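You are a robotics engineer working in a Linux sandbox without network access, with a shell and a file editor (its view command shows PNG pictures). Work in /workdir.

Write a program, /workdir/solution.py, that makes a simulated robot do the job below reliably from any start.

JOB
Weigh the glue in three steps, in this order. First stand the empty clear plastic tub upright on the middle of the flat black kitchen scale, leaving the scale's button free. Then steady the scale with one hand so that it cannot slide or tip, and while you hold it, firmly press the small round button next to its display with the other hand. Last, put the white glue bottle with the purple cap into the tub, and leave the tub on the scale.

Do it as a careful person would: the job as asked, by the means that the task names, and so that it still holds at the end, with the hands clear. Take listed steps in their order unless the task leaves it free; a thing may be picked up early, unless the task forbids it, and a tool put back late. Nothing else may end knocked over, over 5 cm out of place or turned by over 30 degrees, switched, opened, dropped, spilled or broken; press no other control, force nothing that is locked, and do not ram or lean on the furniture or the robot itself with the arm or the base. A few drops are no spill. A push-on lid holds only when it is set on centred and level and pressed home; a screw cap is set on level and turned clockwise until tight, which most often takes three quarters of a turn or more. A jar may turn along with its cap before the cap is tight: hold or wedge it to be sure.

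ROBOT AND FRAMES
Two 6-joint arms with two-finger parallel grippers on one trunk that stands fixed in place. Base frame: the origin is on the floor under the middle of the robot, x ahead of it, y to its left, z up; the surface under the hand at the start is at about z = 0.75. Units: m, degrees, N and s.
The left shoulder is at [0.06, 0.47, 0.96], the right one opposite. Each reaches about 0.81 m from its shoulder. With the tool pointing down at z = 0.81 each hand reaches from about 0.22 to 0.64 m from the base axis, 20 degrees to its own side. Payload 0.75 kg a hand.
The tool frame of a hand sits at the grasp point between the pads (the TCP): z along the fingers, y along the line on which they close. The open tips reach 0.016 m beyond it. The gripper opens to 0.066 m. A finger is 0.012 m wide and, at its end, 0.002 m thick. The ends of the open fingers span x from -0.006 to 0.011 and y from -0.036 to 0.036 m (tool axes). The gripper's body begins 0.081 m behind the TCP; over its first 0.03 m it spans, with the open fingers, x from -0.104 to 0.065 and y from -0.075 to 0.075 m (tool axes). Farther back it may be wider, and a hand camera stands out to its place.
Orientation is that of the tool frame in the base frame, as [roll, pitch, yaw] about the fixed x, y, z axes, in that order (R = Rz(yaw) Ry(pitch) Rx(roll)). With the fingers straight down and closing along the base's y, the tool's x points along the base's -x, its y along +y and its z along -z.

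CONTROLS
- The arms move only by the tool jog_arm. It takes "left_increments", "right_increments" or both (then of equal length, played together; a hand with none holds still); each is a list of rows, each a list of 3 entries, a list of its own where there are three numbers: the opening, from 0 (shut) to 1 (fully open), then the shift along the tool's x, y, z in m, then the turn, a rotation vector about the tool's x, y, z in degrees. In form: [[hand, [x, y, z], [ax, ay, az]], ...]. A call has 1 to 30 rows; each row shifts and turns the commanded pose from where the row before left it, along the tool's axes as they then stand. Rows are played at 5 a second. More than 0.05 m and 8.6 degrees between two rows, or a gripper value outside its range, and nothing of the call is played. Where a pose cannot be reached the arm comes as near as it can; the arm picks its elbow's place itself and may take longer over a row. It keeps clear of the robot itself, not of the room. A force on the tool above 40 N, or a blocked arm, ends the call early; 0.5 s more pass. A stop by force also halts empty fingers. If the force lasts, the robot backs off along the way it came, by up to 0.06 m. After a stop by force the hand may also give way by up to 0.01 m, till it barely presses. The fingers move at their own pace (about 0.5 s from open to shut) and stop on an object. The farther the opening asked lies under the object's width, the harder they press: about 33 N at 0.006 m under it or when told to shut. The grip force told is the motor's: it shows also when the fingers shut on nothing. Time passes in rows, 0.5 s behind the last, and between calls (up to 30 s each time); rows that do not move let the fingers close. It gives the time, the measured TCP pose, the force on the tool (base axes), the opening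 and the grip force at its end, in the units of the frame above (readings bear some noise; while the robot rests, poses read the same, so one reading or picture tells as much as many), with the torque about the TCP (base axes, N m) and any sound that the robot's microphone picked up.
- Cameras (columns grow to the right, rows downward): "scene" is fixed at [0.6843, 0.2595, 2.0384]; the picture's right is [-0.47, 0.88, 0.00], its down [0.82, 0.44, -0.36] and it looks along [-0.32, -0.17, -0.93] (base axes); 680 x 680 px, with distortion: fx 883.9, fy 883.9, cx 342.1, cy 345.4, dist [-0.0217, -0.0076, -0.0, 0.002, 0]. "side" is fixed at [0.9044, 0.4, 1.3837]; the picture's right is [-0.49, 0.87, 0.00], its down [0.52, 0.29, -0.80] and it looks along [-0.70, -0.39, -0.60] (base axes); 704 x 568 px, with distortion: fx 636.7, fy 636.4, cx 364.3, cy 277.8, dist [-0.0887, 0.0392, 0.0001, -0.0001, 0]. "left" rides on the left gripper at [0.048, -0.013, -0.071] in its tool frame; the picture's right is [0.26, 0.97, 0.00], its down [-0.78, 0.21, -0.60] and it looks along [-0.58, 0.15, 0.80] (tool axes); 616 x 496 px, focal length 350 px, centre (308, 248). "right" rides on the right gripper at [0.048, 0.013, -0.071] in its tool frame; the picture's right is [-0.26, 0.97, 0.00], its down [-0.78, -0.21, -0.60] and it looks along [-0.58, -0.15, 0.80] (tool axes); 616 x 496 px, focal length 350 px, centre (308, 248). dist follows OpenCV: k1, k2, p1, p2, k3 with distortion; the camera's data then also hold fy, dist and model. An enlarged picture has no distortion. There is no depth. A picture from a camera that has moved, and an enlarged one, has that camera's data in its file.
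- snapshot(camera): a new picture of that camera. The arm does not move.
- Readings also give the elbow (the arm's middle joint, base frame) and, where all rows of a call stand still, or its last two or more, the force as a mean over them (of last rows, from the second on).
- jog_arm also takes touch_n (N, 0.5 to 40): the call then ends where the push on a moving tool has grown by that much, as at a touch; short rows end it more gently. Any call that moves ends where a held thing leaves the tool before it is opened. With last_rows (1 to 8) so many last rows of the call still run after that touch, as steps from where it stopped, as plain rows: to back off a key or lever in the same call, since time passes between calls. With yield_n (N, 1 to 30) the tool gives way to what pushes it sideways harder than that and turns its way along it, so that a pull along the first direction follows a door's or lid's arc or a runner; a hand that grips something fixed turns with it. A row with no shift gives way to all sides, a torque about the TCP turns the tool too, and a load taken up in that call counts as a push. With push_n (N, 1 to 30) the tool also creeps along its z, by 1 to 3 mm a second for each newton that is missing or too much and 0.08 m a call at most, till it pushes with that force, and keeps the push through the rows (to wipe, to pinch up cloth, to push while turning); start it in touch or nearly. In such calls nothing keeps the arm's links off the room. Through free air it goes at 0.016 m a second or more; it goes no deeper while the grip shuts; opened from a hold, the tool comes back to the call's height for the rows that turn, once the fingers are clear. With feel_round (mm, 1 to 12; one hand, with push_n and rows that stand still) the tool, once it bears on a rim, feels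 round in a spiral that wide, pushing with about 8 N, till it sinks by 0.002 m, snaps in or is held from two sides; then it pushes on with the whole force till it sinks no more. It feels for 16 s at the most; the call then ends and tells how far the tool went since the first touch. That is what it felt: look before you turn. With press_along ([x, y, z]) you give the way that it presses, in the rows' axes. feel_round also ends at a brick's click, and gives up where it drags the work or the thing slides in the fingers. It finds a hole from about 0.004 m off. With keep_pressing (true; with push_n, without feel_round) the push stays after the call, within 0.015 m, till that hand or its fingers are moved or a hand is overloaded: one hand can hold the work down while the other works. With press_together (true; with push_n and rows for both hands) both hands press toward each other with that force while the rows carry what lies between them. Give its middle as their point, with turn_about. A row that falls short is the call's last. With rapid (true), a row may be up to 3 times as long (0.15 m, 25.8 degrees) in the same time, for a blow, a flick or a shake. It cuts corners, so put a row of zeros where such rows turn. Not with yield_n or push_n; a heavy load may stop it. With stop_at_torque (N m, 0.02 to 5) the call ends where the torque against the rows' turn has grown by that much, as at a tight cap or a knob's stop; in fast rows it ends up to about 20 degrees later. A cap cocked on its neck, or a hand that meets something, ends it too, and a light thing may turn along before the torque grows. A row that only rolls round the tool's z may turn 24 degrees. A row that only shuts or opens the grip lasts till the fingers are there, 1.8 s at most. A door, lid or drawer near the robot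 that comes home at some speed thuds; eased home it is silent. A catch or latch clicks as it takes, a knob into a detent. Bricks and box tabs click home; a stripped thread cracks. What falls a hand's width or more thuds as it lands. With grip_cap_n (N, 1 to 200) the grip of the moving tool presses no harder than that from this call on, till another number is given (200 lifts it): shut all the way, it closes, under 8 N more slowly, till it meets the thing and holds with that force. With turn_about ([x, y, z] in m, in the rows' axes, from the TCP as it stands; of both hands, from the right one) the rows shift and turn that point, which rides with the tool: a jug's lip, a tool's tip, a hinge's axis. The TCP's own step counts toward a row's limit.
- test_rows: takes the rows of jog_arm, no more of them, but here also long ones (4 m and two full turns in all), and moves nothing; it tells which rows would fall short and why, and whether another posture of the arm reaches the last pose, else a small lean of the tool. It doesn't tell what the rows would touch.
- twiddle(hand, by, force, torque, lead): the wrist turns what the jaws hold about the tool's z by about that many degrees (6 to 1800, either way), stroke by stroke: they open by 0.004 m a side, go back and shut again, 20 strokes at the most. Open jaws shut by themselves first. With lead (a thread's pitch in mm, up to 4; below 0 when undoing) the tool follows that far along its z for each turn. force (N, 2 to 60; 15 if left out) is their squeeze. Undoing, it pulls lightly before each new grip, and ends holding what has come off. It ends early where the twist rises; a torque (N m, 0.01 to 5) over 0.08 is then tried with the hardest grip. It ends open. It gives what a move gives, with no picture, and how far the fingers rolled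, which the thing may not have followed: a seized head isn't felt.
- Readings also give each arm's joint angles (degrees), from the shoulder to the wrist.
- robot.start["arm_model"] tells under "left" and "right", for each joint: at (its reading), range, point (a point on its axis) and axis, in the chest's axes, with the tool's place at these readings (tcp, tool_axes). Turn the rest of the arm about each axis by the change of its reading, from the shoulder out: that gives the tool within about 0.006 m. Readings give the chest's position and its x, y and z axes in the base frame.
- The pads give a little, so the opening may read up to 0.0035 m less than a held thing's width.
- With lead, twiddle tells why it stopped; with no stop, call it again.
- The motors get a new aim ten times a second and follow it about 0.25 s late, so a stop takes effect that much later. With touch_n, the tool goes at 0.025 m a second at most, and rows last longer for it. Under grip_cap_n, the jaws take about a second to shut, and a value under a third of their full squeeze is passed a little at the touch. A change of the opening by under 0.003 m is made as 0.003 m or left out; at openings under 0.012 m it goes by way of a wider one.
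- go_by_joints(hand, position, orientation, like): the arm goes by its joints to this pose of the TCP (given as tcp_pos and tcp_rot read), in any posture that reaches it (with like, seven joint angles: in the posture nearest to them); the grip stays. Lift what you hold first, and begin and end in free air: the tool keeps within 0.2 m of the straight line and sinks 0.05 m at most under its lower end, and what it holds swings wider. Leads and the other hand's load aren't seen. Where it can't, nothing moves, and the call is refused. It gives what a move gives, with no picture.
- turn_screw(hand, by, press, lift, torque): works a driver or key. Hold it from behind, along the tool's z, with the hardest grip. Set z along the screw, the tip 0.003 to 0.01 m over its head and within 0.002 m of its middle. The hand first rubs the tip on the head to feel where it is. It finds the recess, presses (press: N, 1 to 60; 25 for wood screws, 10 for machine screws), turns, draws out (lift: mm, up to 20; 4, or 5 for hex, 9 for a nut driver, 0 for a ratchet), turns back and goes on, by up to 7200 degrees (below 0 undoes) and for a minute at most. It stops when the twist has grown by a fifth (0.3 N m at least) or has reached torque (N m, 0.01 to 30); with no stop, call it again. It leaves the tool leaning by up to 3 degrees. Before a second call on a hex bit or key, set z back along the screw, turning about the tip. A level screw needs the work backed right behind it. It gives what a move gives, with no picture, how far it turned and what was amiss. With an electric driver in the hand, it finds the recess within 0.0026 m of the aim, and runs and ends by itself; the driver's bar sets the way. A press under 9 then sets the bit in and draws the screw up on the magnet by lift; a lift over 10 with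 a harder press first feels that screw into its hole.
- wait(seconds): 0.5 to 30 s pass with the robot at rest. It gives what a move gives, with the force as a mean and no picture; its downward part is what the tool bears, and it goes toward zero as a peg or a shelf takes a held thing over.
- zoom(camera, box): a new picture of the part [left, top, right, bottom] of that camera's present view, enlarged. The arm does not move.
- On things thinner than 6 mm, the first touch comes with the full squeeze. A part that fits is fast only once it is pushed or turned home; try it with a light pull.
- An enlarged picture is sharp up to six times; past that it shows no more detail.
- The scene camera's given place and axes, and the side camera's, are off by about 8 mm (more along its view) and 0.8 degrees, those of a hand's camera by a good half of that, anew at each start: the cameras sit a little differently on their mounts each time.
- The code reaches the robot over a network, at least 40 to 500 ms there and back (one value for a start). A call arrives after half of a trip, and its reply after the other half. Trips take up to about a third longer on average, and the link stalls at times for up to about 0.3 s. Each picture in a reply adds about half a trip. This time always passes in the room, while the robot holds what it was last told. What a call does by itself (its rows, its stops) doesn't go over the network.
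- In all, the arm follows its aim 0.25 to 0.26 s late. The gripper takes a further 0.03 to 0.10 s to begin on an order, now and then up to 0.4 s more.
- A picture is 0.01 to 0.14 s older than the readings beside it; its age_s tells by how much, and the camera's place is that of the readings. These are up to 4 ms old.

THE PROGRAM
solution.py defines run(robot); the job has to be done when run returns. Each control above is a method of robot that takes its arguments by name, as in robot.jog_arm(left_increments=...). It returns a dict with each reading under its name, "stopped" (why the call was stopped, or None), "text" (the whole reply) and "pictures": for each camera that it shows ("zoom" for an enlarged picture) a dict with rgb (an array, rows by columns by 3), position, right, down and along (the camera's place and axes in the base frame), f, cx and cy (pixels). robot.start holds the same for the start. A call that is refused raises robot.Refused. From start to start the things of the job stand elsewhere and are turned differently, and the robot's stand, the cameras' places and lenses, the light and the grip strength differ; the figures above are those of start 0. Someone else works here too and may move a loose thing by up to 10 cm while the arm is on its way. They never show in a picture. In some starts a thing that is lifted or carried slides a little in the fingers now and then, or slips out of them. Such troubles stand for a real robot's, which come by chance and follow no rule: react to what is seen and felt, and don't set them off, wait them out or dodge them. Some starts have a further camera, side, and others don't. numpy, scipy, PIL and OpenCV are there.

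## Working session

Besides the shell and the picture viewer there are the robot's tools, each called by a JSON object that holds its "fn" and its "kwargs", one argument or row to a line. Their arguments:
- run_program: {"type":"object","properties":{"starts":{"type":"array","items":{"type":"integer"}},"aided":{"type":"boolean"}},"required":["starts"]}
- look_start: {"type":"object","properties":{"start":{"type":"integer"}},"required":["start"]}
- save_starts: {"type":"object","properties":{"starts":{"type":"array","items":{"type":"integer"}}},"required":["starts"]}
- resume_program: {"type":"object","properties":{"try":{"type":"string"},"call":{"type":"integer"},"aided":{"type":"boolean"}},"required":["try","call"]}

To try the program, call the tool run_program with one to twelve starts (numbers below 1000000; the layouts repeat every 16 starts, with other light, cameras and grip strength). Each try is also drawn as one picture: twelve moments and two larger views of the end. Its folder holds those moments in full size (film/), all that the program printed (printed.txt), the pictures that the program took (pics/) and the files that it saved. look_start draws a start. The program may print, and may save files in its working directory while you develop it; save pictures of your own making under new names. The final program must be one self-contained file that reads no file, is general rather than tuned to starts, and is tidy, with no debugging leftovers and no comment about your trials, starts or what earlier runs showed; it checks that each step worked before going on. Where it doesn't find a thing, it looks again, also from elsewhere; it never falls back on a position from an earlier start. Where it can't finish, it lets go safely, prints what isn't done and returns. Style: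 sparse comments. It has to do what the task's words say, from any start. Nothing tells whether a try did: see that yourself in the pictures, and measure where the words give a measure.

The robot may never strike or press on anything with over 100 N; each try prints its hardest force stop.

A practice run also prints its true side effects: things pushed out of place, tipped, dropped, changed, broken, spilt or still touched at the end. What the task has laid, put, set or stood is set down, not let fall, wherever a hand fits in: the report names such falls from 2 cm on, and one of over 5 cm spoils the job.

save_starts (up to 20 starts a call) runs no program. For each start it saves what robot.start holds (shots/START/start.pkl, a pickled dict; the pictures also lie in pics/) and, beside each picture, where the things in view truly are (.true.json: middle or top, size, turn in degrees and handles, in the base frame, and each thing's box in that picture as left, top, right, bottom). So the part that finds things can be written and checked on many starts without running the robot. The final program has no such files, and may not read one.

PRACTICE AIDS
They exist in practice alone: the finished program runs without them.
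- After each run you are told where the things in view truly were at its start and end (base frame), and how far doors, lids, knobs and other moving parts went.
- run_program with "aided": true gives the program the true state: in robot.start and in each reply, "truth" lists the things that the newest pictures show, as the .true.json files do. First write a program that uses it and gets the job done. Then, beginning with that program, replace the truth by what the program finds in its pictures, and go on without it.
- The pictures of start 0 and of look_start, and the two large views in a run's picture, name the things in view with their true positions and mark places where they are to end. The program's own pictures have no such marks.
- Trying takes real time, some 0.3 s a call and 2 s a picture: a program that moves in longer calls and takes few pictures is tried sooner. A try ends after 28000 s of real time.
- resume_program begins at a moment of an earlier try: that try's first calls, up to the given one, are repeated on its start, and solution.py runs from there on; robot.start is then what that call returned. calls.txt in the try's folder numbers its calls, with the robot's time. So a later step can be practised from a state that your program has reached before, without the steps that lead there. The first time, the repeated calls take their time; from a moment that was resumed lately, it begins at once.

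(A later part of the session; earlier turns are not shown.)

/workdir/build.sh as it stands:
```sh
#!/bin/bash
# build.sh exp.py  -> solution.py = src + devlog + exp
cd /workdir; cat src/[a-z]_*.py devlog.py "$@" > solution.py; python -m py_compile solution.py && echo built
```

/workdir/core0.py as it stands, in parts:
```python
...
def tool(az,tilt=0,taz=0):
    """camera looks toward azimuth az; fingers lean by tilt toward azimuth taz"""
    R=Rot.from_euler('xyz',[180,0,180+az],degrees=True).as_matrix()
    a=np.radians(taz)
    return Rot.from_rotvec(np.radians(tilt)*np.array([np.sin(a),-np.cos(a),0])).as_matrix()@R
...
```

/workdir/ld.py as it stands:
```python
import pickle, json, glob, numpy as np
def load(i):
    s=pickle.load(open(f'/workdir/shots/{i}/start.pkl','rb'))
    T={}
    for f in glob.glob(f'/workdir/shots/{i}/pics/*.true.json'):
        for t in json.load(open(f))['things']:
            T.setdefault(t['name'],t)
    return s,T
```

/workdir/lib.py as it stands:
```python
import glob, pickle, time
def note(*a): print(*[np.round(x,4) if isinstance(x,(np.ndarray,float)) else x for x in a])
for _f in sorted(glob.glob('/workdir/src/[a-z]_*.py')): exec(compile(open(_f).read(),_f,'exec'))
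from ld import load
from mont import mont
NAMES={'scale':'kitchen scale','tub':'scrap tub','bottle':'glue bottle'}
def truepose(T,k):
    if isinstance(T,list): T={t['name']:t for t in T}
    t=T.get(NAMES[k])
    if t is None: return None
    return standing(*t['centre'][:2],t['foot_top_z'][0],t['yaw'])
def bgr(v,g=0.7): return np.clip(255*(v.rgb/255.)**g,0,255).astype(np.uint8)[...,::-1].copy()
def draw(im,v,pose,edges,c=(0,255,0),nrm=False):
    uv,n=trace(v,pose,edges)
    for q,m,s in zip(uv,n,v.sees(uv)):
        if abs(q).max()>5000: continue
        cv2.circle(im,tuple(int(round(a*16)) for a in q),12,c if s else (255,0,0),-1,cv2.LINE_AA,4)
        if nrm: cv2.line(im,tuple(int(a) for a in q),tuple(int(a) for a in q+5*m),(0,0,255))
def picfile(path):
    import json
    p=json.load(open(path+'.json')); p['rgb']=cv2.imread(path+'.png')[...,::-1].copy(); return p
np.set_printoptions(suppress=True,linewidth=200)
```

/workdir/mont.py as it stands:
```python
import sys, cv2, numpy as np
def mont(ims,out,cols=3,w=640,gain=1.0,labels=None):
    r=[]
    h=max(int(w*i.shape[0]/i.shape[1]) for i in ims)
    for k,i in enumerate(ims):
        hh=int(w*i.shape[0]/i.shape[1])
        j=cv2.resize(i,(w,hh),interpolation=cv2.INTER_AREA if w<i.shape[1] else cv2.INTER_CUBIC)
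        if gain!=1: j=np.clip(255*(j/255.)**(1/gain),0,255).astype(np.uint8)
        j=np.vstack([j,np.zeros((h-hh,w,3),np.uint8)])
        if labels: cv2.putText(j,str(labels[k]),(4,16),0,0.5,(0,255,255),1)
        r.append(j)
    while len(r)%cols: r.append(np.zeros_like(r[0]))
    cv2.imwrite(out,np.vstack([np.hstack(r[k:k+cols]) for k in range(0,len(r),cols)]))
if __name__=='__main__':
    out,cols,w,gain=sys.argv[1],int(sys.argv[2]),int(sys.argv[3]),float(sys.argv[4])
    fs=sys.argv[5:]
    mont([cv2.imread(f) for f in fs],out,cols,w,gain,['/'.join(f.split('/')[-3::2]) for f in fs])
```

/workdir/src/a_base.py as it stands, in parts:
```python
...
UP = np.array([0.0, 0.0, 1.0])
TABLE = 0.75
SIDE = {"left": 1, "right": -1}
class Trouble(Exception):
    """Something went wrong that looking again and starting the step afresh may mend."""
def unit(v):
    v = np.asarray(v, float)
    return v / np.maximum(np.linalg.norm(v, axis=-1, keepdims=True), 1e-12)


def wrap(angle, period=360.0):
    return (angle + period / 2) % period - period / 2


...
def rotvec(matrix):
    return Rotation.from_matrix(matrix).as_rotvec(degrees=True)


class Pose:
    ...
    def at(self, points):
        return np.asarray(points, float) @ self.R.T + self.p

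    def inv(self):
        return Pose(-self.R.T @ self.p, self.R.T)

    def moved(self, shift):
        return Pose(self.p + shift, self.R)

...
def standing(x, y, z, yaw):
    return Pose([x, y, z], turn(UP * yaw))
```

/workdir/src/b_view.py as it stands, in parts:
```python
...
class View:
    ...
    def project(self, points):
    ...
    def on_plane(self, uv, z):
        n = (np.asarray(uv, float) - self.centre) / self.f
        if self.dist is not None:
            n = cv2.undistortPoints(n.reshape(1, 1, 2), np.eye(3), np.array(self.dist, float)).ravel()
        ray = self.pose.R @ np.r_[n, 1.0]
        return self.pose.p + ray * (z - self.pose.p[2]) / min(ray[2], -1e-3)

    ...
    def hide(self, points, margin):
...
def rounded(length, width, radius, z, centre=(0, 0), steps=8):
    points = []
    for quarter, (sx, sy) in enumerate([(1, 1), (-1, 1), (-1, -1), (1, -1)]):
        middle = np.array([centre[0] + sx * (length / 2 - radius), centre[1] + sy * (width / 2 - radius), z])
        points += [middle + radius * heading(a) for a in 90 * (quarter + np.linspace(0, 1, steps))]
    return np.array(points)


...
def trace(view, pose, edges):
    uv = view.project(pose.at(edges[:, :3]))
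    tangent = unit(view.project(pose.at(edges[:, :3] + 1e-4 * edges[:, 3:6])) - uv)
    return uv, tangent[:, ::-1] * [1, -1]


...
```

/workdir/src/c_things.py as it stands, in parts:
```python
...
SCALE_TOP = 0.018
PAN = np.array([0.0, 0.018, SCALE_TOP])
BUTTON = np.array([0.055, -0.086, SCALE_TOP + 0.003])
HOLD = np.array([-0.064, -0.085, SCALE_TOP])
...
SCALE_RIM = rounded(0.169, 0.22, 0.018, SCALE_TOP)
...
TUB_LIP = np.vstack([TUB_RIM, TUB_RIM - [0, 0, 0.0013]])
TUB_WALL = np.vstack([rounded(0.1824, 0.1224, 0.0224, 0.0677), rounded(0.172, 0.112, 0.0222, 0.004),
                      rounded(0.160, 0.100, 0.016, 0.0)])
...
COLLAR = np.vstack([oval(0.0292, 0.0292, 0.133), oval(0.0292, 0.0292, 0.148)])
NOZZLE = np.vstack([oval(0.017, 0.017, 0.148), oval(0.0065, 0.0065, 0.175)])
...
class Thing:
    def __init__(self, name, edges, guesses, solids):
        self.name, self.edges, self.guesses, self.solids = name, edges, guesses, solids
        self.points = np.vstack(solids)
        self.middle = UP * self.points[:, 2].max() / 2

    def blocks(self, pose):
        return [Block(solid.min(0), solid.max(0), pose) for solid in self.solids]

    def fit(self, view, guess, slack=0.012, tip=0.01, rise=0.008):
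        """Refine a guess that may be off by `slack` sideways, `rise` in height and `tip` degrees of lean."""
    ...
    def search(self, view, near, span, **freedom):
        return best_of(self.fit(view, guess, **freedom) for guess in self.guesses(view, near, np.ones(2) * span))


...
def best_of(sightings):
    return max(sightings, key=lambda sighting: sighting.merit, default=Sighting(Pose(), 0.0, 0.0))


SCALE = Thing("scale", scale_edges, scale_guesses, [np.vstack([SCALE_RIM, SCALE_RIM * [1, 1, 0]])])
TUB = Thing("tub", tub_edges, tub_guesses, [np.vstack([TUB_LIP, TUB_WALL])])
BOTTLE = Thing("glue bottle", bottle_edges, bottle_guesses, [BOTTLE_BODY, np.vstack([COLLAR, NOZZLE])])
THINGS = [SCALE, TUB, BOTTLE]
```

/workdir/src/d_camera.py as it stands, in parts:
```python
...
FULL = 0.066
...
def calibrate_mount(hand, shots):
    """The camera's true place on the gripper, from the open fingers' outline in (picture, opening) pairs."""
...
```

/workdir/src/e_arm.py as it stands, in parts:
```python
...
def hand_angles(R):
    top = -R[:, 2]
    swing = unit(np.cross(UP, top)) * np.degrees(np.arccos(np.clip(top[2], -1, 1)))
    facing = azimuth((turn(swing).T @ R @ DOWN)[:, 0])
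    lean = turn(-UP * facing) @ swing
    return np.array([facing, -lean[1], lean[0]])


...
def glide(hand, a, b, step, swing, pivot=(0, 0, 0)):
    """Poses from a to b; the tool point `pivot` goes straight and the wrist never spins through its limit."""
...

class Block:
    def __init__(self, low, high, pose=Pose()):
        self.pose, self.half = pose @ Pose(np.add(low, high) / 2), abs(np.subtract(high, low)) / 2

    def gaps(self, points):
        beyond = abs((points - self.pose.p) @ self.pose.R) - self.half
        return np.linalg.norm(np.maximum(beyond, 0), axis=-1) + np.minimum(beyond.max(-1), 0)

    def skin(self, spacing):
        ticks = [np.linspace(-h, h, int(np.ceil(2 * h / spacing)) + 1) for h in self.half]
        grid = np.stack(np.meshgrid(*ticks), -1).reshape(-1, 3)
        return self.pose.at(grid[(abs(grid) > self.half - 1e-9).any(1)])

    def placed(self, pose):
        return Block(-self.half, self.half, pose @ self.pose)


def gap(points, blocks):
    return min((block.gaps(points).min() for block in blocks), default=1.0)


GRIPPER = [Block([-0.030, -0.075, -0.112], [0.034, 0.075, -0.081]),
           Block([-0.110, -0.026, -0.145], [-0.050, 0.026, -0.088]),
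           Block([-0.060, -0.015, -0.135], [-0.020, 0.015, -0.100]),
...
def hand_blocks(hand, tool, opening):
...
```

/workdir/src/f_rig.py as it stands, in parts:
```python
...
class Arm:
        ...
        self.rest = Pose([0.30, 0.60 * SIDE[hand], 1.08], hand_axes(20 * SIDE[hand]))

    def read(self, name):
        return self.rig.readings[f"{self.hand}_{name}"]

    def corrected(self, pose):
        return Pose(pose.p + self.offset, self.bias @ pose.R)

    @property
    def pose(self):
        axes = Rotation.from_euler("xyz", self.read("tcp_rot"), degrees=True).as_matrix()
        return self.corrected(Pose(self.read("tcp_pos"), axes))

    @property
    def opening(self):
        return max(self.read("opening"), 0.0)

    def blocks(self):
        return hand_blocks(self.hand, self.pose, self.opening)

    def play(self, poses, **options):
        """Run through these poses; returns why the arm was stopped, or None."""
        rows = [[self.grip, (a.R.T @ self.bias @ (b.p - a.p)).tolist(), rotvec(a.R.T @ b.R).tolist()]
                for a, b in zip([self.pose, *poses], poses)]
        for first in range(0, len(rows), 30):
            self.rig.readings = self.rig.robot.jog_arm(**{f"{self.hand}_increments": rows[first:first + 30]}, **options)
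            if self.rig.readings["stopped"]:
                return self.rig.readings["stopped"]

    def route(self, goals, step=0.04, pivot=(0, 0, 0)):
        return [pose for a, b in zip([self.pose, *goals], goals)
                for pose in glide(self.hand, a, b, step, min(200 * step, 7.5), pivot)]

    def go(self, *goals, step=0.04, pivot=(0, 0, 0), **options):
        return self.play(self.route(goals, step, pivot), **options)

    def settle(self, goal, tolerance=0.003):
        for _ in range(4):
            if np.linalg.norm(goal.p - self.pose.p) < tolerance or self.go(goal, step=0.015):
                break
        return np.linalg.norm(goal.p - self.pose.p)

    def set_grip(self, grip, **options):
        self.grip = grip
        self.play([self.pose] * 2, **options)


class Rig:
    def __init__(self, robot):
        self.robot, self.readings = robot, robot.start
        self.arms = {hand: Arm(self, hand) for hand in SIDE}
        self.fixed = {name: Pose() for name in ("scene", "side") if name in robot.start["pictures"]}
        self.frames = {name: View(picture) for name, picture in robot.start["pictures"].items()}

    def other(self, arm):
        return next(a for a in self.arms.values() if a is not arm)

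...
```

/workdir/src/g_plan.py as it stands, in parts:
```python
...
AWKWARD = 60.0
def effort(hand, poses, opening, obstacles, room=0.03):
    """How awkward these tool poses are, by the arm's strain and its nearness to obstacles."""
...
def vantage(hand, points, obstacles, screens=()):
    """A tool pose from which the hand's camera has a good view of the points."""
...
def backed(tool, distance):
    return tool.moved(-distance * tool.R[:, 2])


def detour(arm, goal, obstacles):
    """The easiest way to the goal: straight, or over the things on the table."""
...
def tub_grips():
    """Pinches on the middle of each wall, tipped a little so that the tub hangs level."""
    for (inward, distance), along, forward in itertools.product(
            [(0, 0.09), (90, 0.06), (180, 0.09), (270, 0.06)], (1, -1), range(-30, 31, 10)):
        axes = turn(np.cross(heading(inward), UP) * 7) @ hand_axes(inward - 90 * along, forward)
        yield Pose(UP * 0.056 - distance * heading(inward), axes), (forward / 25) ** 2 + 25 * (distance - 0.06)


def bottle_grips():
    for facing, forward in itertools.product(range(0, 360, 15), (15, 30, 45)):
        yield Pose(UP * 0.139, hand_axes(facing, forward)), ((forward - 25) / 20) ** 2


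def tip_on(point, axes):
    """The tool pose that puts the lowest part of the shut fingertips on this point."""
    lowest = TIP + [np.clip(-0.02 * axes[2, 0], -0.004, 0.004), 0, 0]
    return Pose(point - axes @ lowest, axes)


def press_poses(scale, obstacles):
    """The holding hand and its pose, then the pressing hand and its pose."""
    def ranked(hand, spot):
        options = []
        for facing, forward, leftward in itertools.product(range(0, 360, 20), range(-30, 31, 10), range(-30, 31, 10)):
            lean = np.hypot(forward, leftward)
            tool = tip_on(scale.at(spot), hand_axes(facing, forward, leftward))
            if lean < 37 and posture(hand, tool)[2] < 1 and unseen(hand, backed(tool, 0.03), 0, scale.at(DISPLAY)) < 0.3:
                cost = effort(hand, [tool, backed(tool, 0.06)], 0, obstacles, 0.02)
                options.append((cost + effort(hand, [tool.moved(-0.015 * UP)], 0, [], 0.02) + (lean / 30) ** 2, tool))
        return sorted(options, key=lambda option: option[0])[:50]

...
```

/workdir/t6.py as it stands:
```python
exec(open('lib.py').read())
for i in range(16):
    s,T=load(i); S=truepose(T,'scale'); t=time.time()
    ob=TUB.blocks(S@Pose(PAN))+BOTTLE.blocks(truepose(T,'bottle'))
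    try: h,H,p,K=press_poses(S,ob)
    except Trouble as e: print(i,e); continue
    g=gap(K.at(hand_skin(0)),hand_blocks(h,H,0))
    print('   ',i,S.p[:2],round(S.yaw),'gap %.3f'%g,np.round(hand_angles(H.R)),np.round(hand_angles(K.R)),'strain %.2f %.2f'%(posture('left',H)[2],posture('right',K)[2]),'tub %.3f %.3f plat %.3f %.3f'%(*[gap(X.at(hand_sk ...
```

{"fn": "run_program", "kwargs": {
  "starts": [13],
  "aided": true
}}

```text
start 13: the program ran to its end; ended at 98 s after 505 calls; force stops 0; side effects: none; picture: runs/008_start13/film.png
truly, at the start (base frame, m): scrap tub middle [0.35, 0.314, 0.785], turned -64.0 degrees; kitchen scale pan top [0.342, 0.036, 0.768], turned -97.0 degrees; kitchen scale middle [0.324, 0.038, 0.759], turned -97.0 degrees; kitchen scale tare button middle [0.232, -0.007, 0.769], slid to -0.0 (shut 0.0, open 0.002); glue bottle middle [0.407, -0.141, 0.837], turned -157.0 degrees; foam offcut middle [0.629, 0.301, 0.819], turned 96.0 degrees; foam flower middle [0.759, -0.095, 0.791], turned 90.0 degrees; foam flower middle [0.756, -0.017, 0.791], turned 90.0 degrees; foam tulip middle [0.771, -0.045, 0.807], turned 90.0 degrees; foam offcut middle [0.628, 0.183, 0.789], turned 3.0 degrees; foam flower middle [0.761, -0.173, 0.791], turned 90.0 degrees; foam offcut middle [0.654, 0.279, 0.81], turned 144.0 degrees; foam offcut middle [0.672, 0.179, 0.823], turned 94.0 degrees; foam flower middle [0.785, 0.034, 0.791], turned 90.0 degrees; foam offcut middle [0.681, 0.172, 0.806], turned 67.0 degrees; foam offcut middle [0.642, 0.367, 0.786], turned 65.0 degrees
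truly, at the end (base frame, m): scrap tub middle [0.35, 0.314, 0.785], turned -64.0 degrees; kitchen scale pan top [0.342, 0.036, 0.768], turned -97.0 degrees; kitchen scale middle [0.324, 0.038, 0.759], turned -97.0 degrees; kitchen scale tare button middle [0.232, -0.007, 0.769], slid to -0.0 (shut 0.0, open 0.002); glue bottle middle [0.407, -0.141, 0.837], turned -157.0 degrees; unpainted foam flower head middle [0.469, 0.761, 0.759], turned 104.0 degrees; foam flower middle [0.761, -0.173, 0.791], turned 90.0 degrees; foam flower middle [0.759, -0.095, 0.791], turned 90.0 degrees; foam tulip middle [0.786, -0.176, 0.807], turned 90.0 degrees; foam tulip middle [0.771, -0.045, 0.807], turned 90.0 degrees; wooden box lid middle [0.65, -0.476, 0.819], turned to -0.0 degrees (shut 0.0, open 100.0); foam flower middle [0.756, -0.017, 0.791], turned 90.0 degrees; wooden box middle [0.65, -0.476, 0.781], turned 85.0 degrees
truly, parts that move: kitchen scale tare button slides from 0 (shut) to 2 (open) mm: -0 at the start, -0 to -0 on the way, -0 at the end; wooden box lid turns from 0 (shut) to 100 (open) degrees: -0 at the start, -0 to -0 on the way, -0 at the end
```

```bash
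cd /workdir && cat > t7.py <<'EOF'
exec(open('lib.py').read())
D=pickle.load(open('runs/008_start13/meet.pkl','rb'))
import collections
print(collections.Counter(('meet other' if 'other arm' in d[3] else 'body' if 'body' in d[3] else 'ok' if 'every row' in d[3] else 'else') for d in D))
print([d[3] for d in D if 'every' not in d[3]][:3])
for lo in range(-25,35,5):
    E=[d for d in D if lo<=d[2]*1000<lo+5]; print(lo,len(E),sum('body' in d[3] for d in E))
EOF
python t7.py
```

```text
Counter({'ok': 439, 'body': 60, 'else': 1})
["right hand would fall short: row 7 (row 7: the arm would meet the robot's body; short by 0.008 m and 0.0 degrees; no clear posture reaches the last pose from here; it does with the tool turned by [-10.0, 11.0, 0.0] degrees about the base axes)", "right hand would fall short: row 3 (row 3: the arm would meet the robot's body; short by 0.006 m and 0.0 degrees; no clear posture reaches the last pose from here; it does with the tool turned by [-13.0, 7.0, -2.0] degrees about the base axes)", "right hand would fall short: row 4 (row 4: the arm would meet the robot's body; short by 0.027 m and 3.0 degrees; no clear posture reaches the last pose from here; it does with the tool turned by [6.0, 29.0, -7.0] degrees about the base axes)"]
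-25 20 17
-20 44 26
-15 36 11
-10 50 5
-5 53 1
0 51 0
5 61 0
10 52 0
15 34 0
20 35 0
25 32 0
30 32 0
```

```bash
cd /workdir && python - <<'EOF'
s=open('src/e_arm.py').read()
a=s.index('class Block:'); b=s.index('def gap(points')
s=s[:a]+'''class Block:
    """A box whose upright edges may be rounded."""

    def __init__(self, low, high, pose=Pose(), radius=0.0):
        self.pose, self.half, self.radius = pose @ Pose(np.add(low, high) / 2), abs(np.subtract(high, low)) / 2, radius

    def gaps(self, points):
        def combined(a, b):
            return np.hypot(np.maximum(a, 0), np.maximum(b, 0)) + np.minimum(np.maximum(a, b), 0)

        beyond = abs((points - self.pose.p) @ self.pose.R) - self.half
        return combined(combined(beyond[..., 0] + self.radius, beyond[..., 1] + self.radius) - self.radius, beyond[..., 2])

    def skin(self, spacing):
        ticks = [np.linspace(-h, h, int(np.ceil(2 * h / spacing)) + 1) for h in self.half]
        grid = np.stack(np.meshgrid(*ticks), -1).reshape(-1, 3)
        return self.pose.at(grid[(abs(grid) > self.half - 1e-9).any(1)])

    def placed(self, pose):
        return Block(-self.half, self.half, pose @ self.pose, self.radius)


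'''+s[b:]
open('src/e_arm.py','w').write(s)
s=open('src/c_things.py').read()
s=s.replace('''    def __init__(self, name, edges, guesses, solids):
        self.name, self.edges, self.guesses, self.solids = name, edges, guesses, solids''','''    def __init__(self, name, edges, guesses, solids, radius):
        self.name, self.edges, self.guesses, self.solids, self.radius = name, edges, guesses, solids, radius''')
s=s.replace("Block(solid.min(0), solid.max(0), pose)","Block(solid.min(0), solid.max(0), pose, self.radius)")
s=s.replace("SCALE_RIM * [1, 1, 0]])])","SCALE_RIM * [1, 1, 0]])], 0.018)").replace("[np.vstack([TUB_LIP, TUB_WALL])])","[np.vstack([TUB_LIP, TUB_WALL])], 0.026)").replace("np.vstack([COLLAR, NOZZLE])])\nTH","np.vstack([COLLAR, NOZZLE])], 0.014)\nTH")
open('src/c_things.py','w').write(s)
s=open('src/g_plan.py').read()
s=s.replace("effort(hand, [tool.moved(-0.015 * UP)], 0, [], 0.02)","effort(hand, [tool.moved(-0.02 * UP)], 0, [], 0.008)")
open('src/g_plan.py','w').write(s)

s=open('src/f_rig.py').read()
a=s.index('    def play(self'); b=s.index('class Rig:')
s=s[:a]+'''    @property
    def holds(self):
        return self.grip == 0 and self.opening > 0.001

    def play(self, poses, **options):
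        """Run through these poses; returns why the arm was stopped, or None."""
        rows = [[self.grip, (a.R.T @ self.bias @ (b.p - a.p)).tolist(), rotvec(a.R.T @ b.R).tolist()]
                for a, b in zip([self.pose, *poses], poses)]
        for first in range(0, len(rows), 30):
            self.rig.readings = self.rig.robot.jog_arm(**{f"{self.hand}_increments": rows[first:first + 30]}, **options)
            if self.rig.readings["stopped"]:
                return self.rig.readings["stopped"]
        return None

    def route(self, goals, step, pivot=(0, 0, 0)):
        return [pose for a, b in zip([self.pose, *goals], goals)
                for pose in glide(self.hand, a, b, step, min(300 * step, 7.5), pivot)]

    def go(self, *goals, step=0.04, within=0.03, pivot=(0, 0, 0)):
        """Move through the goals, then make up for the joints' lag till the last is nearly met."""
        for _ in range(4):
            stopped = self.play(self.route(goals, step, pivot))
            miss = np.linalg.norm(goals[-1].p - self.pose.p)
            if stopped or miss > 0.045:
                raise Trouble(f"the {self.hand} arm did not get through: {stopped or 'out of reach'}")
            if miss < within:
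                break
            goals, step = goals[-1:], min(step, 0.015)

    def feel_to(self, goal, force, step=0.008):
        """Move on to the goal unless something is touched; returns the way that is left."""
        way = unit(goal.p - self.pose.p)
        for _ in range(3):
            before = self.pose.p
            touched = self.play(self.route([goal], step), touch_n=force)
            left = (goal.p - self.pose.p) @ way
            if left < 0.003 or (touched and (self.pose.p - before) @ way < 0.002):
                break
        return left

    def bear_down(self, force):
        self.play([self.pose] * 10, push_n=force, keep_pressing=True, press_along=(-self.pose.R.T @ self.bias @ UP).tolist())

    def set_grip(self, grip):
        if grip != self.grip:
            self.grip = grip
            self.play([self.pose] * 2)


'''+s[b:]
open('src/f_rig.py','w').write(s)
EOF
cat > src/h_job.py <<'EOF'


# ---------------------------------------------------------------- the job

SURE = 0.62
WORK_AREA, WORK_SPAN = np.array([0.42, 0.0, TABLE]), np.array([0.24, 0.56])


class Load:
    """How a thing is taken, and where it is to stand in its base's frame."""

    def __init__(self, thing, base, grips, opening, seats, clearance):
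        self.thing, self.base, self.grips, self.opening = thing, base, list(grips), opening
        self.seats, self.clearance = seats, clearance


TUB_LOAD = Load(TUB, SCALE, tub_grips(), 0.8, [standing(*PAN, yaw) for yaw in (0, 180)], 0.022)
BOTTLE_LOAD = Load(BOTTLE, TUB, bottle_grips(), 1.0, [standing(0, 0, 0.003, yaw) for yaw in range(0, 360, 15)], 0.09)


class Job:
    def __init__(self, robot):
        self.rig = Rig(robot)
        self.arms = self.rig.arms
        self.places = {}
        self.oriented = self.tared = False

    # ---- seeing

    def view(self, camera, thing, points=None):
        view = self.rig.view(camera, points)
        self.mask(view, thing)
        return view

    def mask(self, view, thing):
        for cover in THINGS[THINGS.index(thing) + 1:]:
            if cover in self.places:
                view.hide(self.places[cover].at(cover.points), 3)

    def look(self, camera, thing, guess, span=0.03, **freedom):
        """Find a thing near a guessed pose, in a new picture."""
        view = self.view(camera, thing, guess.at(thing.points) + np.sign(guess.at(thing.points) - guess.at(thing.middle)) * span)
        sighting = thing.fit(view, guess, **freedom)
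        if sighting.found < 0.8:
            sighting = best_of([sighting, thing.search(view, guess.p, span, **freedom)])
        report(self, camera, thing, sighting, view)  # DEV
        return sighting

    def support(self, thing, point):
        """The height of what a thing would stand on at this point."""
        for base, top in ((TUB, 0.003), (SCALE, SCALE_TOP)):
            place = self.places.get(base)
            if THINGS.index(base) < THINGS.index(thing) and place:
                if base.blocks(place)[0].gaps(np.r_[point[:2], place.at(base.middle)[2]]) < 0:
                    return place.p[2] + top
        return TABLE

    def scan(self, camera, things):
        """Search a camera's whole picture for the things, and check each in an enlarged one."""
        view = self.rig.view(camera)
        found = []
        for thing in things:
            sighting = thing.fit(view, self.places[thing]) if thing in self.places else best_of([])
            if sighting.merit < 0.75:
                sighting = best_of([sighting, thing.search(view, WORK_AREA, WORK_SPAN, rise=0.015)])
            if sighting.merit > 0.35:
                found.append((thing, self.places.get(thing)))
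                self.places[thing] = sighting.pose
        missing = [thing for thing in things if thing not in dict(found)]
        for thing, before in found:
            rough = self.places.pop(thing)
            middle, level = rough.at(thing.middle), self.support(thing, rough.p)
            foot = view.on_plane(view.project(middle), level + thing.middle[2])
            sighting = self.look(camera, thing, standing(*foot[:2], level, rough.yaw), rise=0.005)
            if sighting.merit > SURE:
                self.places[thing] = sighting.pose
            else:
                missing.append(thing)
                if before:
                    self.places[thing] = before
        return [thing for thing in THINGS if thing in missing]

    def survey(self):
        """Find all three things, with the fixed cameras or else from the hands."""
        missing = THINGS
        for camera in self.rig.fixed:
            missing = missing and self.scan(camera, missing)
        for hand, y in (("right", -0.25), ("left", 0.25), ("right", 0.0), ("left", 0.0), ("right", -0.45), ("left", 0.45)):
            if missing:
                arm = self.arms[hand]
                self.travel(arm, vantage(hand, rounded(0.25, 0.25, 0.1, 0.8, (0.4, y), 2), self.obstacles(arm)))
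                missing = self.scan(hand, missing)
                self.travel(arm, arm.rest)
        if missing:
            raise Trouble(f"the {missing[0].name} is not to be seen")

    def get_bearings(self):
        """Bring all cameras and both arms into one frame, by what each makes of the scale."""
        reference = self.places[SCALE]
        for arm in self.arms.values():
            self.travel(arm, vantage(arm.hand, reference.at(SCALE_RIM[::4]), self.obstacles(arm)))
        seen = []
        for hand, arm in self.arms.items():
            view = self.view(hand, SCALE, reference.at(SCALE.points * 1.5))
            view.play = 3.0
            sighting = SCALE.search(view, reference.p, 0.05)
            report(self, hand, SCALE, sighting, view)  # DEV
            twist = standing(0, 0, 0, reference.yaw).R @ sighting.pose.R.T
            if sighting.merit < SURE or np.linalg.norm(rotvec(twist)) > 10:
                raise Trouble(f"the {hand} hand does not see the scale")
            seen.append((arm, twist, view.pivot + twist @ (sighting.pose.p - view.pivot)))
        self.withdraw()
        agreed = np.r_[np.mean([point - arm.offset for arm, _, point in seen], 0)[:2], TABLE]
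        fixed = {camera: self.look(camera, SCALE, reference, 0.05, rise=0.015) for camera in self.rig.fixed}
        fixed = {camera: sighting.pose for camera, sighting in fixed.items() if sighting.merit > SURE}
        if "scene" in fixed and (np.linalg.norm((fixed["scene"].p - reference.p)[:2]) > 0.012):
            raise Trouble("the scale was moved")
        for arm, twist, point in seen:
            arm.bias, arm.offset = twist @ arm.bias, arm.offset + agreed - point
            note('bearings', arm.hand, rotvec(arm.bias), arm.offset)  # DEV
        for camera, pose in fixed.items():
            self.rig.fixed[camera] = standing(*agreed, reference.yaw) @ standing(*pose.p, pose.yaw).inv() @ self.rig.fixed[camera]
        self.places = {thing: pose.moved(agreed - reference.p) for thing, pose in self.places.items()}
        self.oriented = True

    # ---- moving

    def obstacles(self, arm, but=None):
        things = [block for thing, pose in self.places.items() if thing is not but for block in thing.blocks(pose)]
        return things + self.rig.other(arm).blocks()

    def travel(self, arm, goal, within=0.03):
        arm.go(*detour(arm, goal, self.obstacles(arm)), within=within)

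    def withdraw(self):
        """Let go of whatever is held, low over what lies beneath it, and bring both arms to rest."""
        for arm in sorted(self.arms.values(), key=lambda a: -a.pose.p[2]):
            if arm.holds:
                arm.feel_to(arm.pose.moved(UP * (TABLE + 0.03 - arm.pose.p[2])), 6)
                arm.set_grip(0.8)
            for _ in range(3):
                try:
                    if arm.pose.p[2] < 0.96:
                        arm.go(backed(arm.pose, 0.06), step=0.02)
                    if np.linalg.norm(arm.pose.p - arm.rest.p) > 0.05:
                        self.travel(arm, arm.rest)
                    arm.set_grip(1.0)
                    break
                except Trouble as trouble:
                    print(trouble)

    # ---- picking and placing

    def plan(self, load):
        """The easiest hand, grip and seat for a load."""
        place, base = self.places[load.thing], self.places[load.base]
        best = (AWKWARD, None, None, None)
        for hand, arm in self.arms.items():
            obstacles, opening = self.obstacles(arm, but=load.thing), load.opening * FULL
            for grip, cost in load.grips:
                cost += effort(hand, [place @ grip, backed(place @ grip, 0.1)], opening, obstacles)
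                for seat in load.seats if cost < best[0] else ():
                    goal = base @ seat @ grip
                    total = cost + effort(hand, [goal, goal.moved(UP * load.clearance)], opening, obstacles)
                    best = min(best, (total, arm, grip, seat), key=lambda option: option[0])
        if best[1] is None:
            raise Trouble(f"the {load.thing.name} is out of reach")
        note('plan', best[0], best[1].hand, best[2].p, hand_angles((place @ best[2]).R), hand_angles((base @ best[3] @ best[2]).R))  # DEV
        return best[1:]

    def check_place(self, arm, thing, span, leeway, **freedom):
        sighting = self.look(arm.hand, thing, self.places[thing], span, **freedom)
        shift = np.linalg.norm(sighting.pose.at(thing.middle) - self.places[thing].at(thing.middle))
        if sighting.found < 0.55 or sighting.seen < 0.1 or shift > leeway:
            raise Trouble(f"the {thing.name} is not where it was")
        before = self.places[thing]
        if thing is not SCALE and abs(wrap((before.inv() @ sighting.pose).yaw)) > 90:
            sighting.pose = sighting.pose @ standing(0, 0, 0, 180)
        self.places[thing] = sighting.pose

    def pick(self, arm, load, grip):
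        thing = load.thing
        arm.set_grip(load.opening)
        self.travel(arm, backed(self.places[thing] @ grip, 0.1), 0.01)
        self.check_place(arm, thing, 0.04, 0.035)
        arm.go(backed(self.places[thing] @ grip, 0.05), step=0.02, within=0.005)
        self.check_place(arm, thing, 0.02, 0.015)
        if arm.feel_to(self.places[thing] @ grip, 10, 0.012) > 0.008:
            raise Trouble(f"something is in the way at the {thing.name}")
        self.check_place(arm, thing, 0.02, 0.015)
        arm.go(self.places[thing] @ grip, step=0.01, within=0.004)
        held = arm.pose.inv() @ self.places[thing]
        arm.set_grip(0.0)
        if not arm.holds:
            raise Trouble(f"the fingers missed the {thing.name}")
        return held

    def carry(self, arm, thing, held, *goals, within=0.006):
        arm.go(*(goal @ held.inv() for goal in goals), step=0.025, within=within, pivot=held.p)
        self.places[thing] = arm.pose @ held
        if not arm.holds:
            raise Trouble(f"the {thing.name} slipped out")

    def watch(self, arm, load, held):
        """See from the other hand how the load lies in the fingers and where its base stands."""
        thing, base, hand = load.thing, load.base, self.rig.other(arm).hand
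        view = self.rig.view(hand, np.vstack([self.places[t].at(t.points * 1.25) for t in (thing, base)]))
        sighting = thing.fit(view, self.places[thing], tip=5)
        report(self, hand, thing, sighting, view)  # DEV
        if sighting.merit > SURE:
            self.places[thing], held = sighting.pose, arm.pose.inv() @ sighting.pose
        self.mask(view, base)
        sighting = base.fit(view, self.places[base])
        report(self, hand, base, sighting, view)  # DEV
        if sighting.merit < SURE:
            raise Trouble(f"the {base.name} is not where it was")
        self.places[base] = sighting.pose
        return held

    def set_down(self, arm, load, held, goal):
        arm.feel_to((goal @ held.inv()).moved(-0.012 * UP), 5, 0.004)
        self.places[load.thing] = arm.pose @ held
        note('set down, height', self.places[load.thing].p[2] - goal.p[2])  # DEV
        if self.places[load.thing].p[2] > goal.p[2] + 0.015:
            raise Trouble(f"the {load.thing.name} does not go down")
        arm.set_grip(load.opening)
        arm.go(backed(arm.pose, 0.06), step=0.02)

    def transfer(self, load):
        thing, base = load.thing, load.base
        arm, grip, seat = self.plan(load)
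        watcher, origin, goal = self.rig.other(arm), self.places[thing], self.places[base] @ seat
        screens = [block for lift in (0, load.clearance) for block in hand_blocks(arm.hand, (goal @ grip).moved(UP * lift), 0.01)]
        points = np.vstack([goal.at(thing.points[::9]), self.places[base].at(base.points[::9])])
        self.travel(watcher, vantage(watcher.hand, points, self.obstacles(watcher) + screens, screens))
        held = self.pick(arm, load, grip)
        origin, level = self.places[thing], goal.p[2] + load.clearance
        lifted = origin.moved(UP * max(level - origin.p[2], 0.02))
        self.carry(arm, thing, held, lifted, within=0.008)
        over = goal.moved(UP * load.clearance)
        halfway = glide(arm.hand, arm.pose, over @ held.inv(), 0.01, 2, held.p)
        halfway = halfway[len(halfway) // 2] @ held
        self.carry(arm, thing, held, halfway.moved([np.clip(halfway.p[0], 0.32, 0.37) - halfway.p[0], 0, 0]), over)
        for height in (load.clearance, 0.015):
            held = self.watch(arm, load, held)
            self.carry(arm, thing, held, (self.places[base] @ seat).moved(UP * height), within=0.004)
        held = self.watch(arm, load, held)
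        self.set_down(arm, load, held, self.places[base] @ seat)

    # ---- the button

    def bear_on(self, arm, spot, axes, force):
        arm.set_grip(0.0)
        self.travel(arm, backed(tip_on(self.places[SCALE].at(spot), axes), 0.06), 0.008)
        self.check_place(arm, SCALE, 0.03, 0.02)
        arm.go(tip_on(self.places[SCALE].at(spot + 0.02 * UP), axes), step=0.015, within=0.003)
        self.check_place(arm, SCALE, 0.02, 0.012)
        arm.go(tip_on(self.places[SCALE].at(spot + 0.007 * UP), axes), step=0.008, within=0.002)
        arm.bear_down(force)
        miss = arm.pose.p - tip_on(self.places[SCALE].at(spot), axes).p
        note('bear', arm.hand, miss)  # DEV
        if abs(miss[2]) > 0.01:
            raise Trouble(f"the {arm.hand} hand does not bear on the scale")

    def tare(self):
        obstacles = [block for thing in (TUB, BOTTLE) for block in thing.blocks(self.places[thing])]
        holder, hold, presser, press = press_poses(self.places[SCALE], obstacles)
        holder, presser = self.arms[holder], self.arms[presser]
        self.bear_on(holder, HOLD, hold.R, 12)
        self.bear_on(presser, BUTTON, press.R, 14)
        self.tared = "click" in self.rig.readings["text"]
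        for arm in (presser, holder):
            arm.go(backed(arm.pose, 0.06), step=0.02)

    # ---- the order of things

    def tub_stands(self):
        tub = self.places[SCALE].inv() @ self.places[TUB]
        note('tub on scale', tub.p, tub.yaw)  # DEV
        return np.linalg.norm((tub.p - PAN)[:2]) < (0.025 if self.tared else 0.012) and abs(wrap(tub.yaw, 180)) < 12

    def bottle_stands(self):
        bottle = self.places[TUB].inv() @ self.places[BOTTLE]
        note('bottle in tub', bottle.p, bottle.lean)  # DEV
        return (abs(bottle.p[:2]) < [0.07, 0.04]).all() and bottle.lean < 10

    def next_step(self):
        self.survey()
        if not self.oriented:
            return self.get_bearings
        if not self.tub_stands():
            self.tared = False
            return lambda: self.transfer(TUB_LOAD)
        if not self.tared:
            return self.tare
        if not self.bottle_stands():
            return lambda: self.transfer(BOTTLE_LOAD)
        return None

    def work(self):
        first = {hand: (self.rig.readings["pictures"][hand], arm.opening) for hand, arm in self.arms.items()}
        for hand, arm in self.arms.items():
            arm.go(arm.rest)
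            picture = self.rig.robot.snapshot(camera=hand)["pictures"][hand]
            arm.mount, quality = calibrate_mount(hand, [first[hand], (picture, arm.opening)])
            note('mount', arm.mount.p, quality)  # DEV
        for _ in range(12):
            try:
                step = self.next_step()
                if step is None:
                    return True
                step()
            except Trouble as trouble:
                print(f"Starting the step again: {trouble}.")
                note('TROUBLE', trouble)  # DEV
            self.withdraw()
        return False


def run(robot):
    robot = Spy(robot)  # DEV
    print("Done." if Job(robot).work() else "Not done.")
EOF
cat > devlog.py <<'EOF'


# ---- development only
import pickle as _pickle, os as _os
_LOG = open('trace.txt', 'w'); _REC = open('replies.pkl', 'wb')
_NAMES = {'scale': 'kitchen scale', 'tub': 'scrap tub', 'glue bottle': 'glue bottle'}
def note(*a):
    print(*[np.round(x, 4 if abs(x).max() < 3 else 1).tolist() if isinstance(x, np.ndarray) else round(float(x), 4) if isinstance(x, (float, np.floating)) else x for x in a], file=_LOG, flush=True)
def _strip(r):
    r = dict(r); r['pictures'] = {k: {a: b for a, b in p.items() if a != 'rgb'} for k, p in r.get('pictures', {}).items()}
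    return r
class Spy:
    def __init__(s, robot):
        s._r = robot; s.start = robot.start; s.Refused = robot.Refused; s.n = 0; s.truth = robot.start.get('truth'); s.pics = 0; s.last = robot.start
        _pickle.dump(('start', {}, _strip(robot.start)), _REC)
    def __getattr__(s, name):
        f = getattr(s._r, name)
        def call(**kw):
            s.n += 1
            r = f(**kw)
            s.last = r
            _pickle.dump((name, kw, _strip(r)), _REC); _REC.flush()
            if r.get('truth'): s.truth = r['truth']
            opts = ' '.join(f"{k[0]}{len(v)}" if k.endswith('increments') else f"{k}={v}" for k, v in kw.items() if k not in ('press_along', 'keep_pressing'))
            if name in ('snapshot', 'zoom'):
                s.pics += 1
                note(f'  #{s.n} pic{s.pics}', opts)
            else:
                hs = [h for h in SIDE if h + '_increments' in kw or kw.get('hand') == h] or list(SIDE)
                note(f'  #{s.n}', '' if name == 'jog_arm' else name, opts, 't', r.get('clock'), *[f"{r.get(h+'_tcp_pos')} F{r.get(h+'_contact_force')} o{r.get(h+'_opening')}" for h in hs], 'STOP ' + str(r['stopped'])[8:120] if r.get('stopped') else '')
                extra = [l for l in r['text'].split('\n') if not l.startswith(('clock', 'left_', 'right_', 'chest', 'left joints', 'right joints', 'stopped in', 'stops so')) and l.strip()]
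                if extra: note('      |', ' / '.join(extra)[:300])
            return r
        return call
def true_thing(spy, name):
    for t in spy.truth or []:
        if t['name'] == name: return t
def true_pose(spy, name):
    t = true_thing(spy, name)
    return t and standing(*t['centre'][:2], t['foot_top_z'][0], t['yaw'])
def report(job, camera, thing, s, view):
    t = true_thing(job.rig.robot, _NAMES[thing.name]); m = s.pose.at(thing.middle)
    err = f"err {np.round((m - t['centre']) * 1000).astype(int).tolist()} yaw {wrap(s.pose.yaw - t['yaw'], 180):.0f} truetilt {t['tilt']}" if t else ''
    note(f"    see {camera} {thing.name} {np.round(m, 3).tolist()} yaw {s.pose.yaw:.0f} lean {s.pose.lean:.1f} found {s.found:.2f} seen {s.seen:.2f} {err}")
    if s.seen:
        im = np.clip(255 * (view.rgb / 255.) ** 0.7, 0, 255).astype(np.uint8)[..., ::-1].copy()
        im[view.clear == 0] = im[view.clear == 0] * np.array([1, .6, .6])
        for q in trace(view, s.pose, thing.edges(view, s.pose))[0]:
            if abs(q).max() < 5000: cv2.circle(im, tuple(int(round(a * 16)) for a in q), 16, (0, 255, 0), -1, cv2.LINE_AA, 4)
        cv2.imwrite(f'fit_{job.rig.robot.n:03d}_{camera}_{thing.name[-3:]}.jpg', im, [cv2.IMWRITE_JPEG_QUALITY, 80])
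EOF
./build.sh; python t6.py | paste - - | cut -c1-170
```

```text
built
press plan 10.0108	    0 [ 0.376 -0.022] -46 gap 0.038 [-160.   -0.   10.] [60. 10. 30.] strain 0.19 0.00 tub 0.007 0.009 plat 0.024 0.134 1.0s
press plan 2.309	    1 [ 0.434 -0.029] -64 gap 0.052 [ 20.  20. -10.] [40. 20. 30.] strain 0.18 0.10 tub 0.023 0.018 plat 0.041 0.136 1.0s
press plan 6.0048	    2 [0.354 0.004] -72 gap 0.035 [-160.   -0.    0.] [-120.  -30.  -20.] strain 0.05 0.61 tub 0.013 0.013 plat 0.023 0.025 1.1s
press plan 2.4459	    3 [ 0.4   -0.003] -114 gap 0.051 [-40.  20. -30.] [-20.  10.  10.] strain 0.27 0.06 tub 0.019 0.014 plat 0.104 0.029 1.1s
press plan 5.0474	    4 [0.477 0.052] -89 gap 0.047 [ -0.  10. -10.] [ 0. -0. 30.] strain 0.25 0.17 tub 0.014 0.009 plat 0.127 0.139 1.3s
press plan 6.9076	    5 [0.4 0. ] -90 gap 0.044 [-20.  10. -30.] [ 0. 10. 10.] strain 0.59 0.20 tub 0.009 0.015 plat 0.063 0.052 1.6s
press plan 7.4949	    6 [0.394 0.016] -89 gap 0.045 [-20.  10. -30.] [ 0. 10. 10.] strain 0.62 0.14 tub 0.008 0.015 plat 0.056 0.047 1.3s
press plan 3.3136	    7 [0.39  0.072] -103 gap 0.054 [-40.  20. -30.] [-0. 20. 10.] strain 0.28 0.10 tub 0.012 0.019 plat 0.078 0.017 1.0s
press plan 2.1389	    8 [ 0.431 -0.053] -112 gap 0.052 [-40.  20. -30.] [160. -10. -10.] strain 0.17 0.11 tub 0.018 0.021 plat 0.131 0.016 1.1s
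press plan 5.0561	    9 [ 0.346 -0.037] -111 gap 0.032 [-40.  20. -30.] [160.  -0.   0.] strain 0.54 0.05 tub 0.017 0.015 plat 0.046 0.015 1.2s
press plan 4.3988	    10 [ 0.427 -0.034] -95 gap 0.043 [-20.  10. -30.] [-20.  20.  10.] strain 0.43 0.22 tub 0.011 0.021 plat 0.096 0.049 1.6s
press plan 5.1347	    11 [0.352 0.074] -101 gap 0.051 [-40.  20. -30.] [160.  -0. -10.] strain 0.41 0.16 tub 0.011 0.012 plat 0.037 0.019 1.0s
press plan 6.36	    12 [0.341 0.02 ] -113 gap 0.038 [120. -30.  20.] [180. -10.   0.] strain 0.55 0.14 tub 0.019 0.011 plat 0.024 0.012 1.0s
press plan 11.4064	    13 [0.324 0.038] -97 gap 0.037 [-20.   0. -30.] [180.   0. -10.] strain 0.37 0.35 tub 0.005 0.011 plat 0.013 0.012 1.1s
press plan 7.288	    14 [0.361 0.066] -96 gap 0.062 [-20.  10. -30.] [160.   0. -20.] strain 0.66 0.39 tub 0.012 0.013 plat 0.031 0.013 1.1s
press plan 2.2533	    15 [0.432 0.041] -109 gap 0.053 [-40.  20. -30.] [160. -10. -10.] strain 0.13 0.26 tub 0.016 0.021 plat 0.128 0.018 1.0s
```

{"fn": "run_program", "kwargs": {
  "starts": [1],
  "aided": true
}}

```text
start 1: the program ran to its end; ended at 226 s after 157 calls; force stops 0; side effects: none; picture: runs/009_start1/film.png
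truly, at the start (base frame, m): scrap tub middle [0.397, 0.257, 0.785], turned -43.0 degrees; kitchen scale pan top [0.45, -0.021, 0.768], turned -64.0 degrees; kitchen scale middle [0.434, -0.029, 0.759], turned -64.0 degrees; kitchen scale tare button middle [0.381, -0.116, 0.769], slid to -0.0 (shut 0.0, open 0.002); glue bottle middle [0.404, -0.382, 0.837], turned -91.0 degrees
truly, at the end (base frame, m): scrap tub middle [0.455, -0.018, 0.803], turned -63.0 degrees; kitchen scale pan top [0.45, -0.021, 0.768], turned -64.0 degrees; kitchen scale middle [0.434, -0.029, 0.759], turned -64.0 degrees; kitchen scale tare button middle [0.381, -0.116, 0.769], slid to -0.0 (shut 0.0, open 0.002); glue bottle middle [0.454, -0.014, 0.859], turned 4.0 degrees
truly, parts that move: kitchen scale tare button slides from 0 (shut) to 2 (open) mm: -0 at the start, -0 to 2 on the way, -0 at the end; wooden box lid turns from 0 (shut) to 100 (open) degrees: -0 at the start, -0 to -0 on the way, -0 at the end
Done.
```

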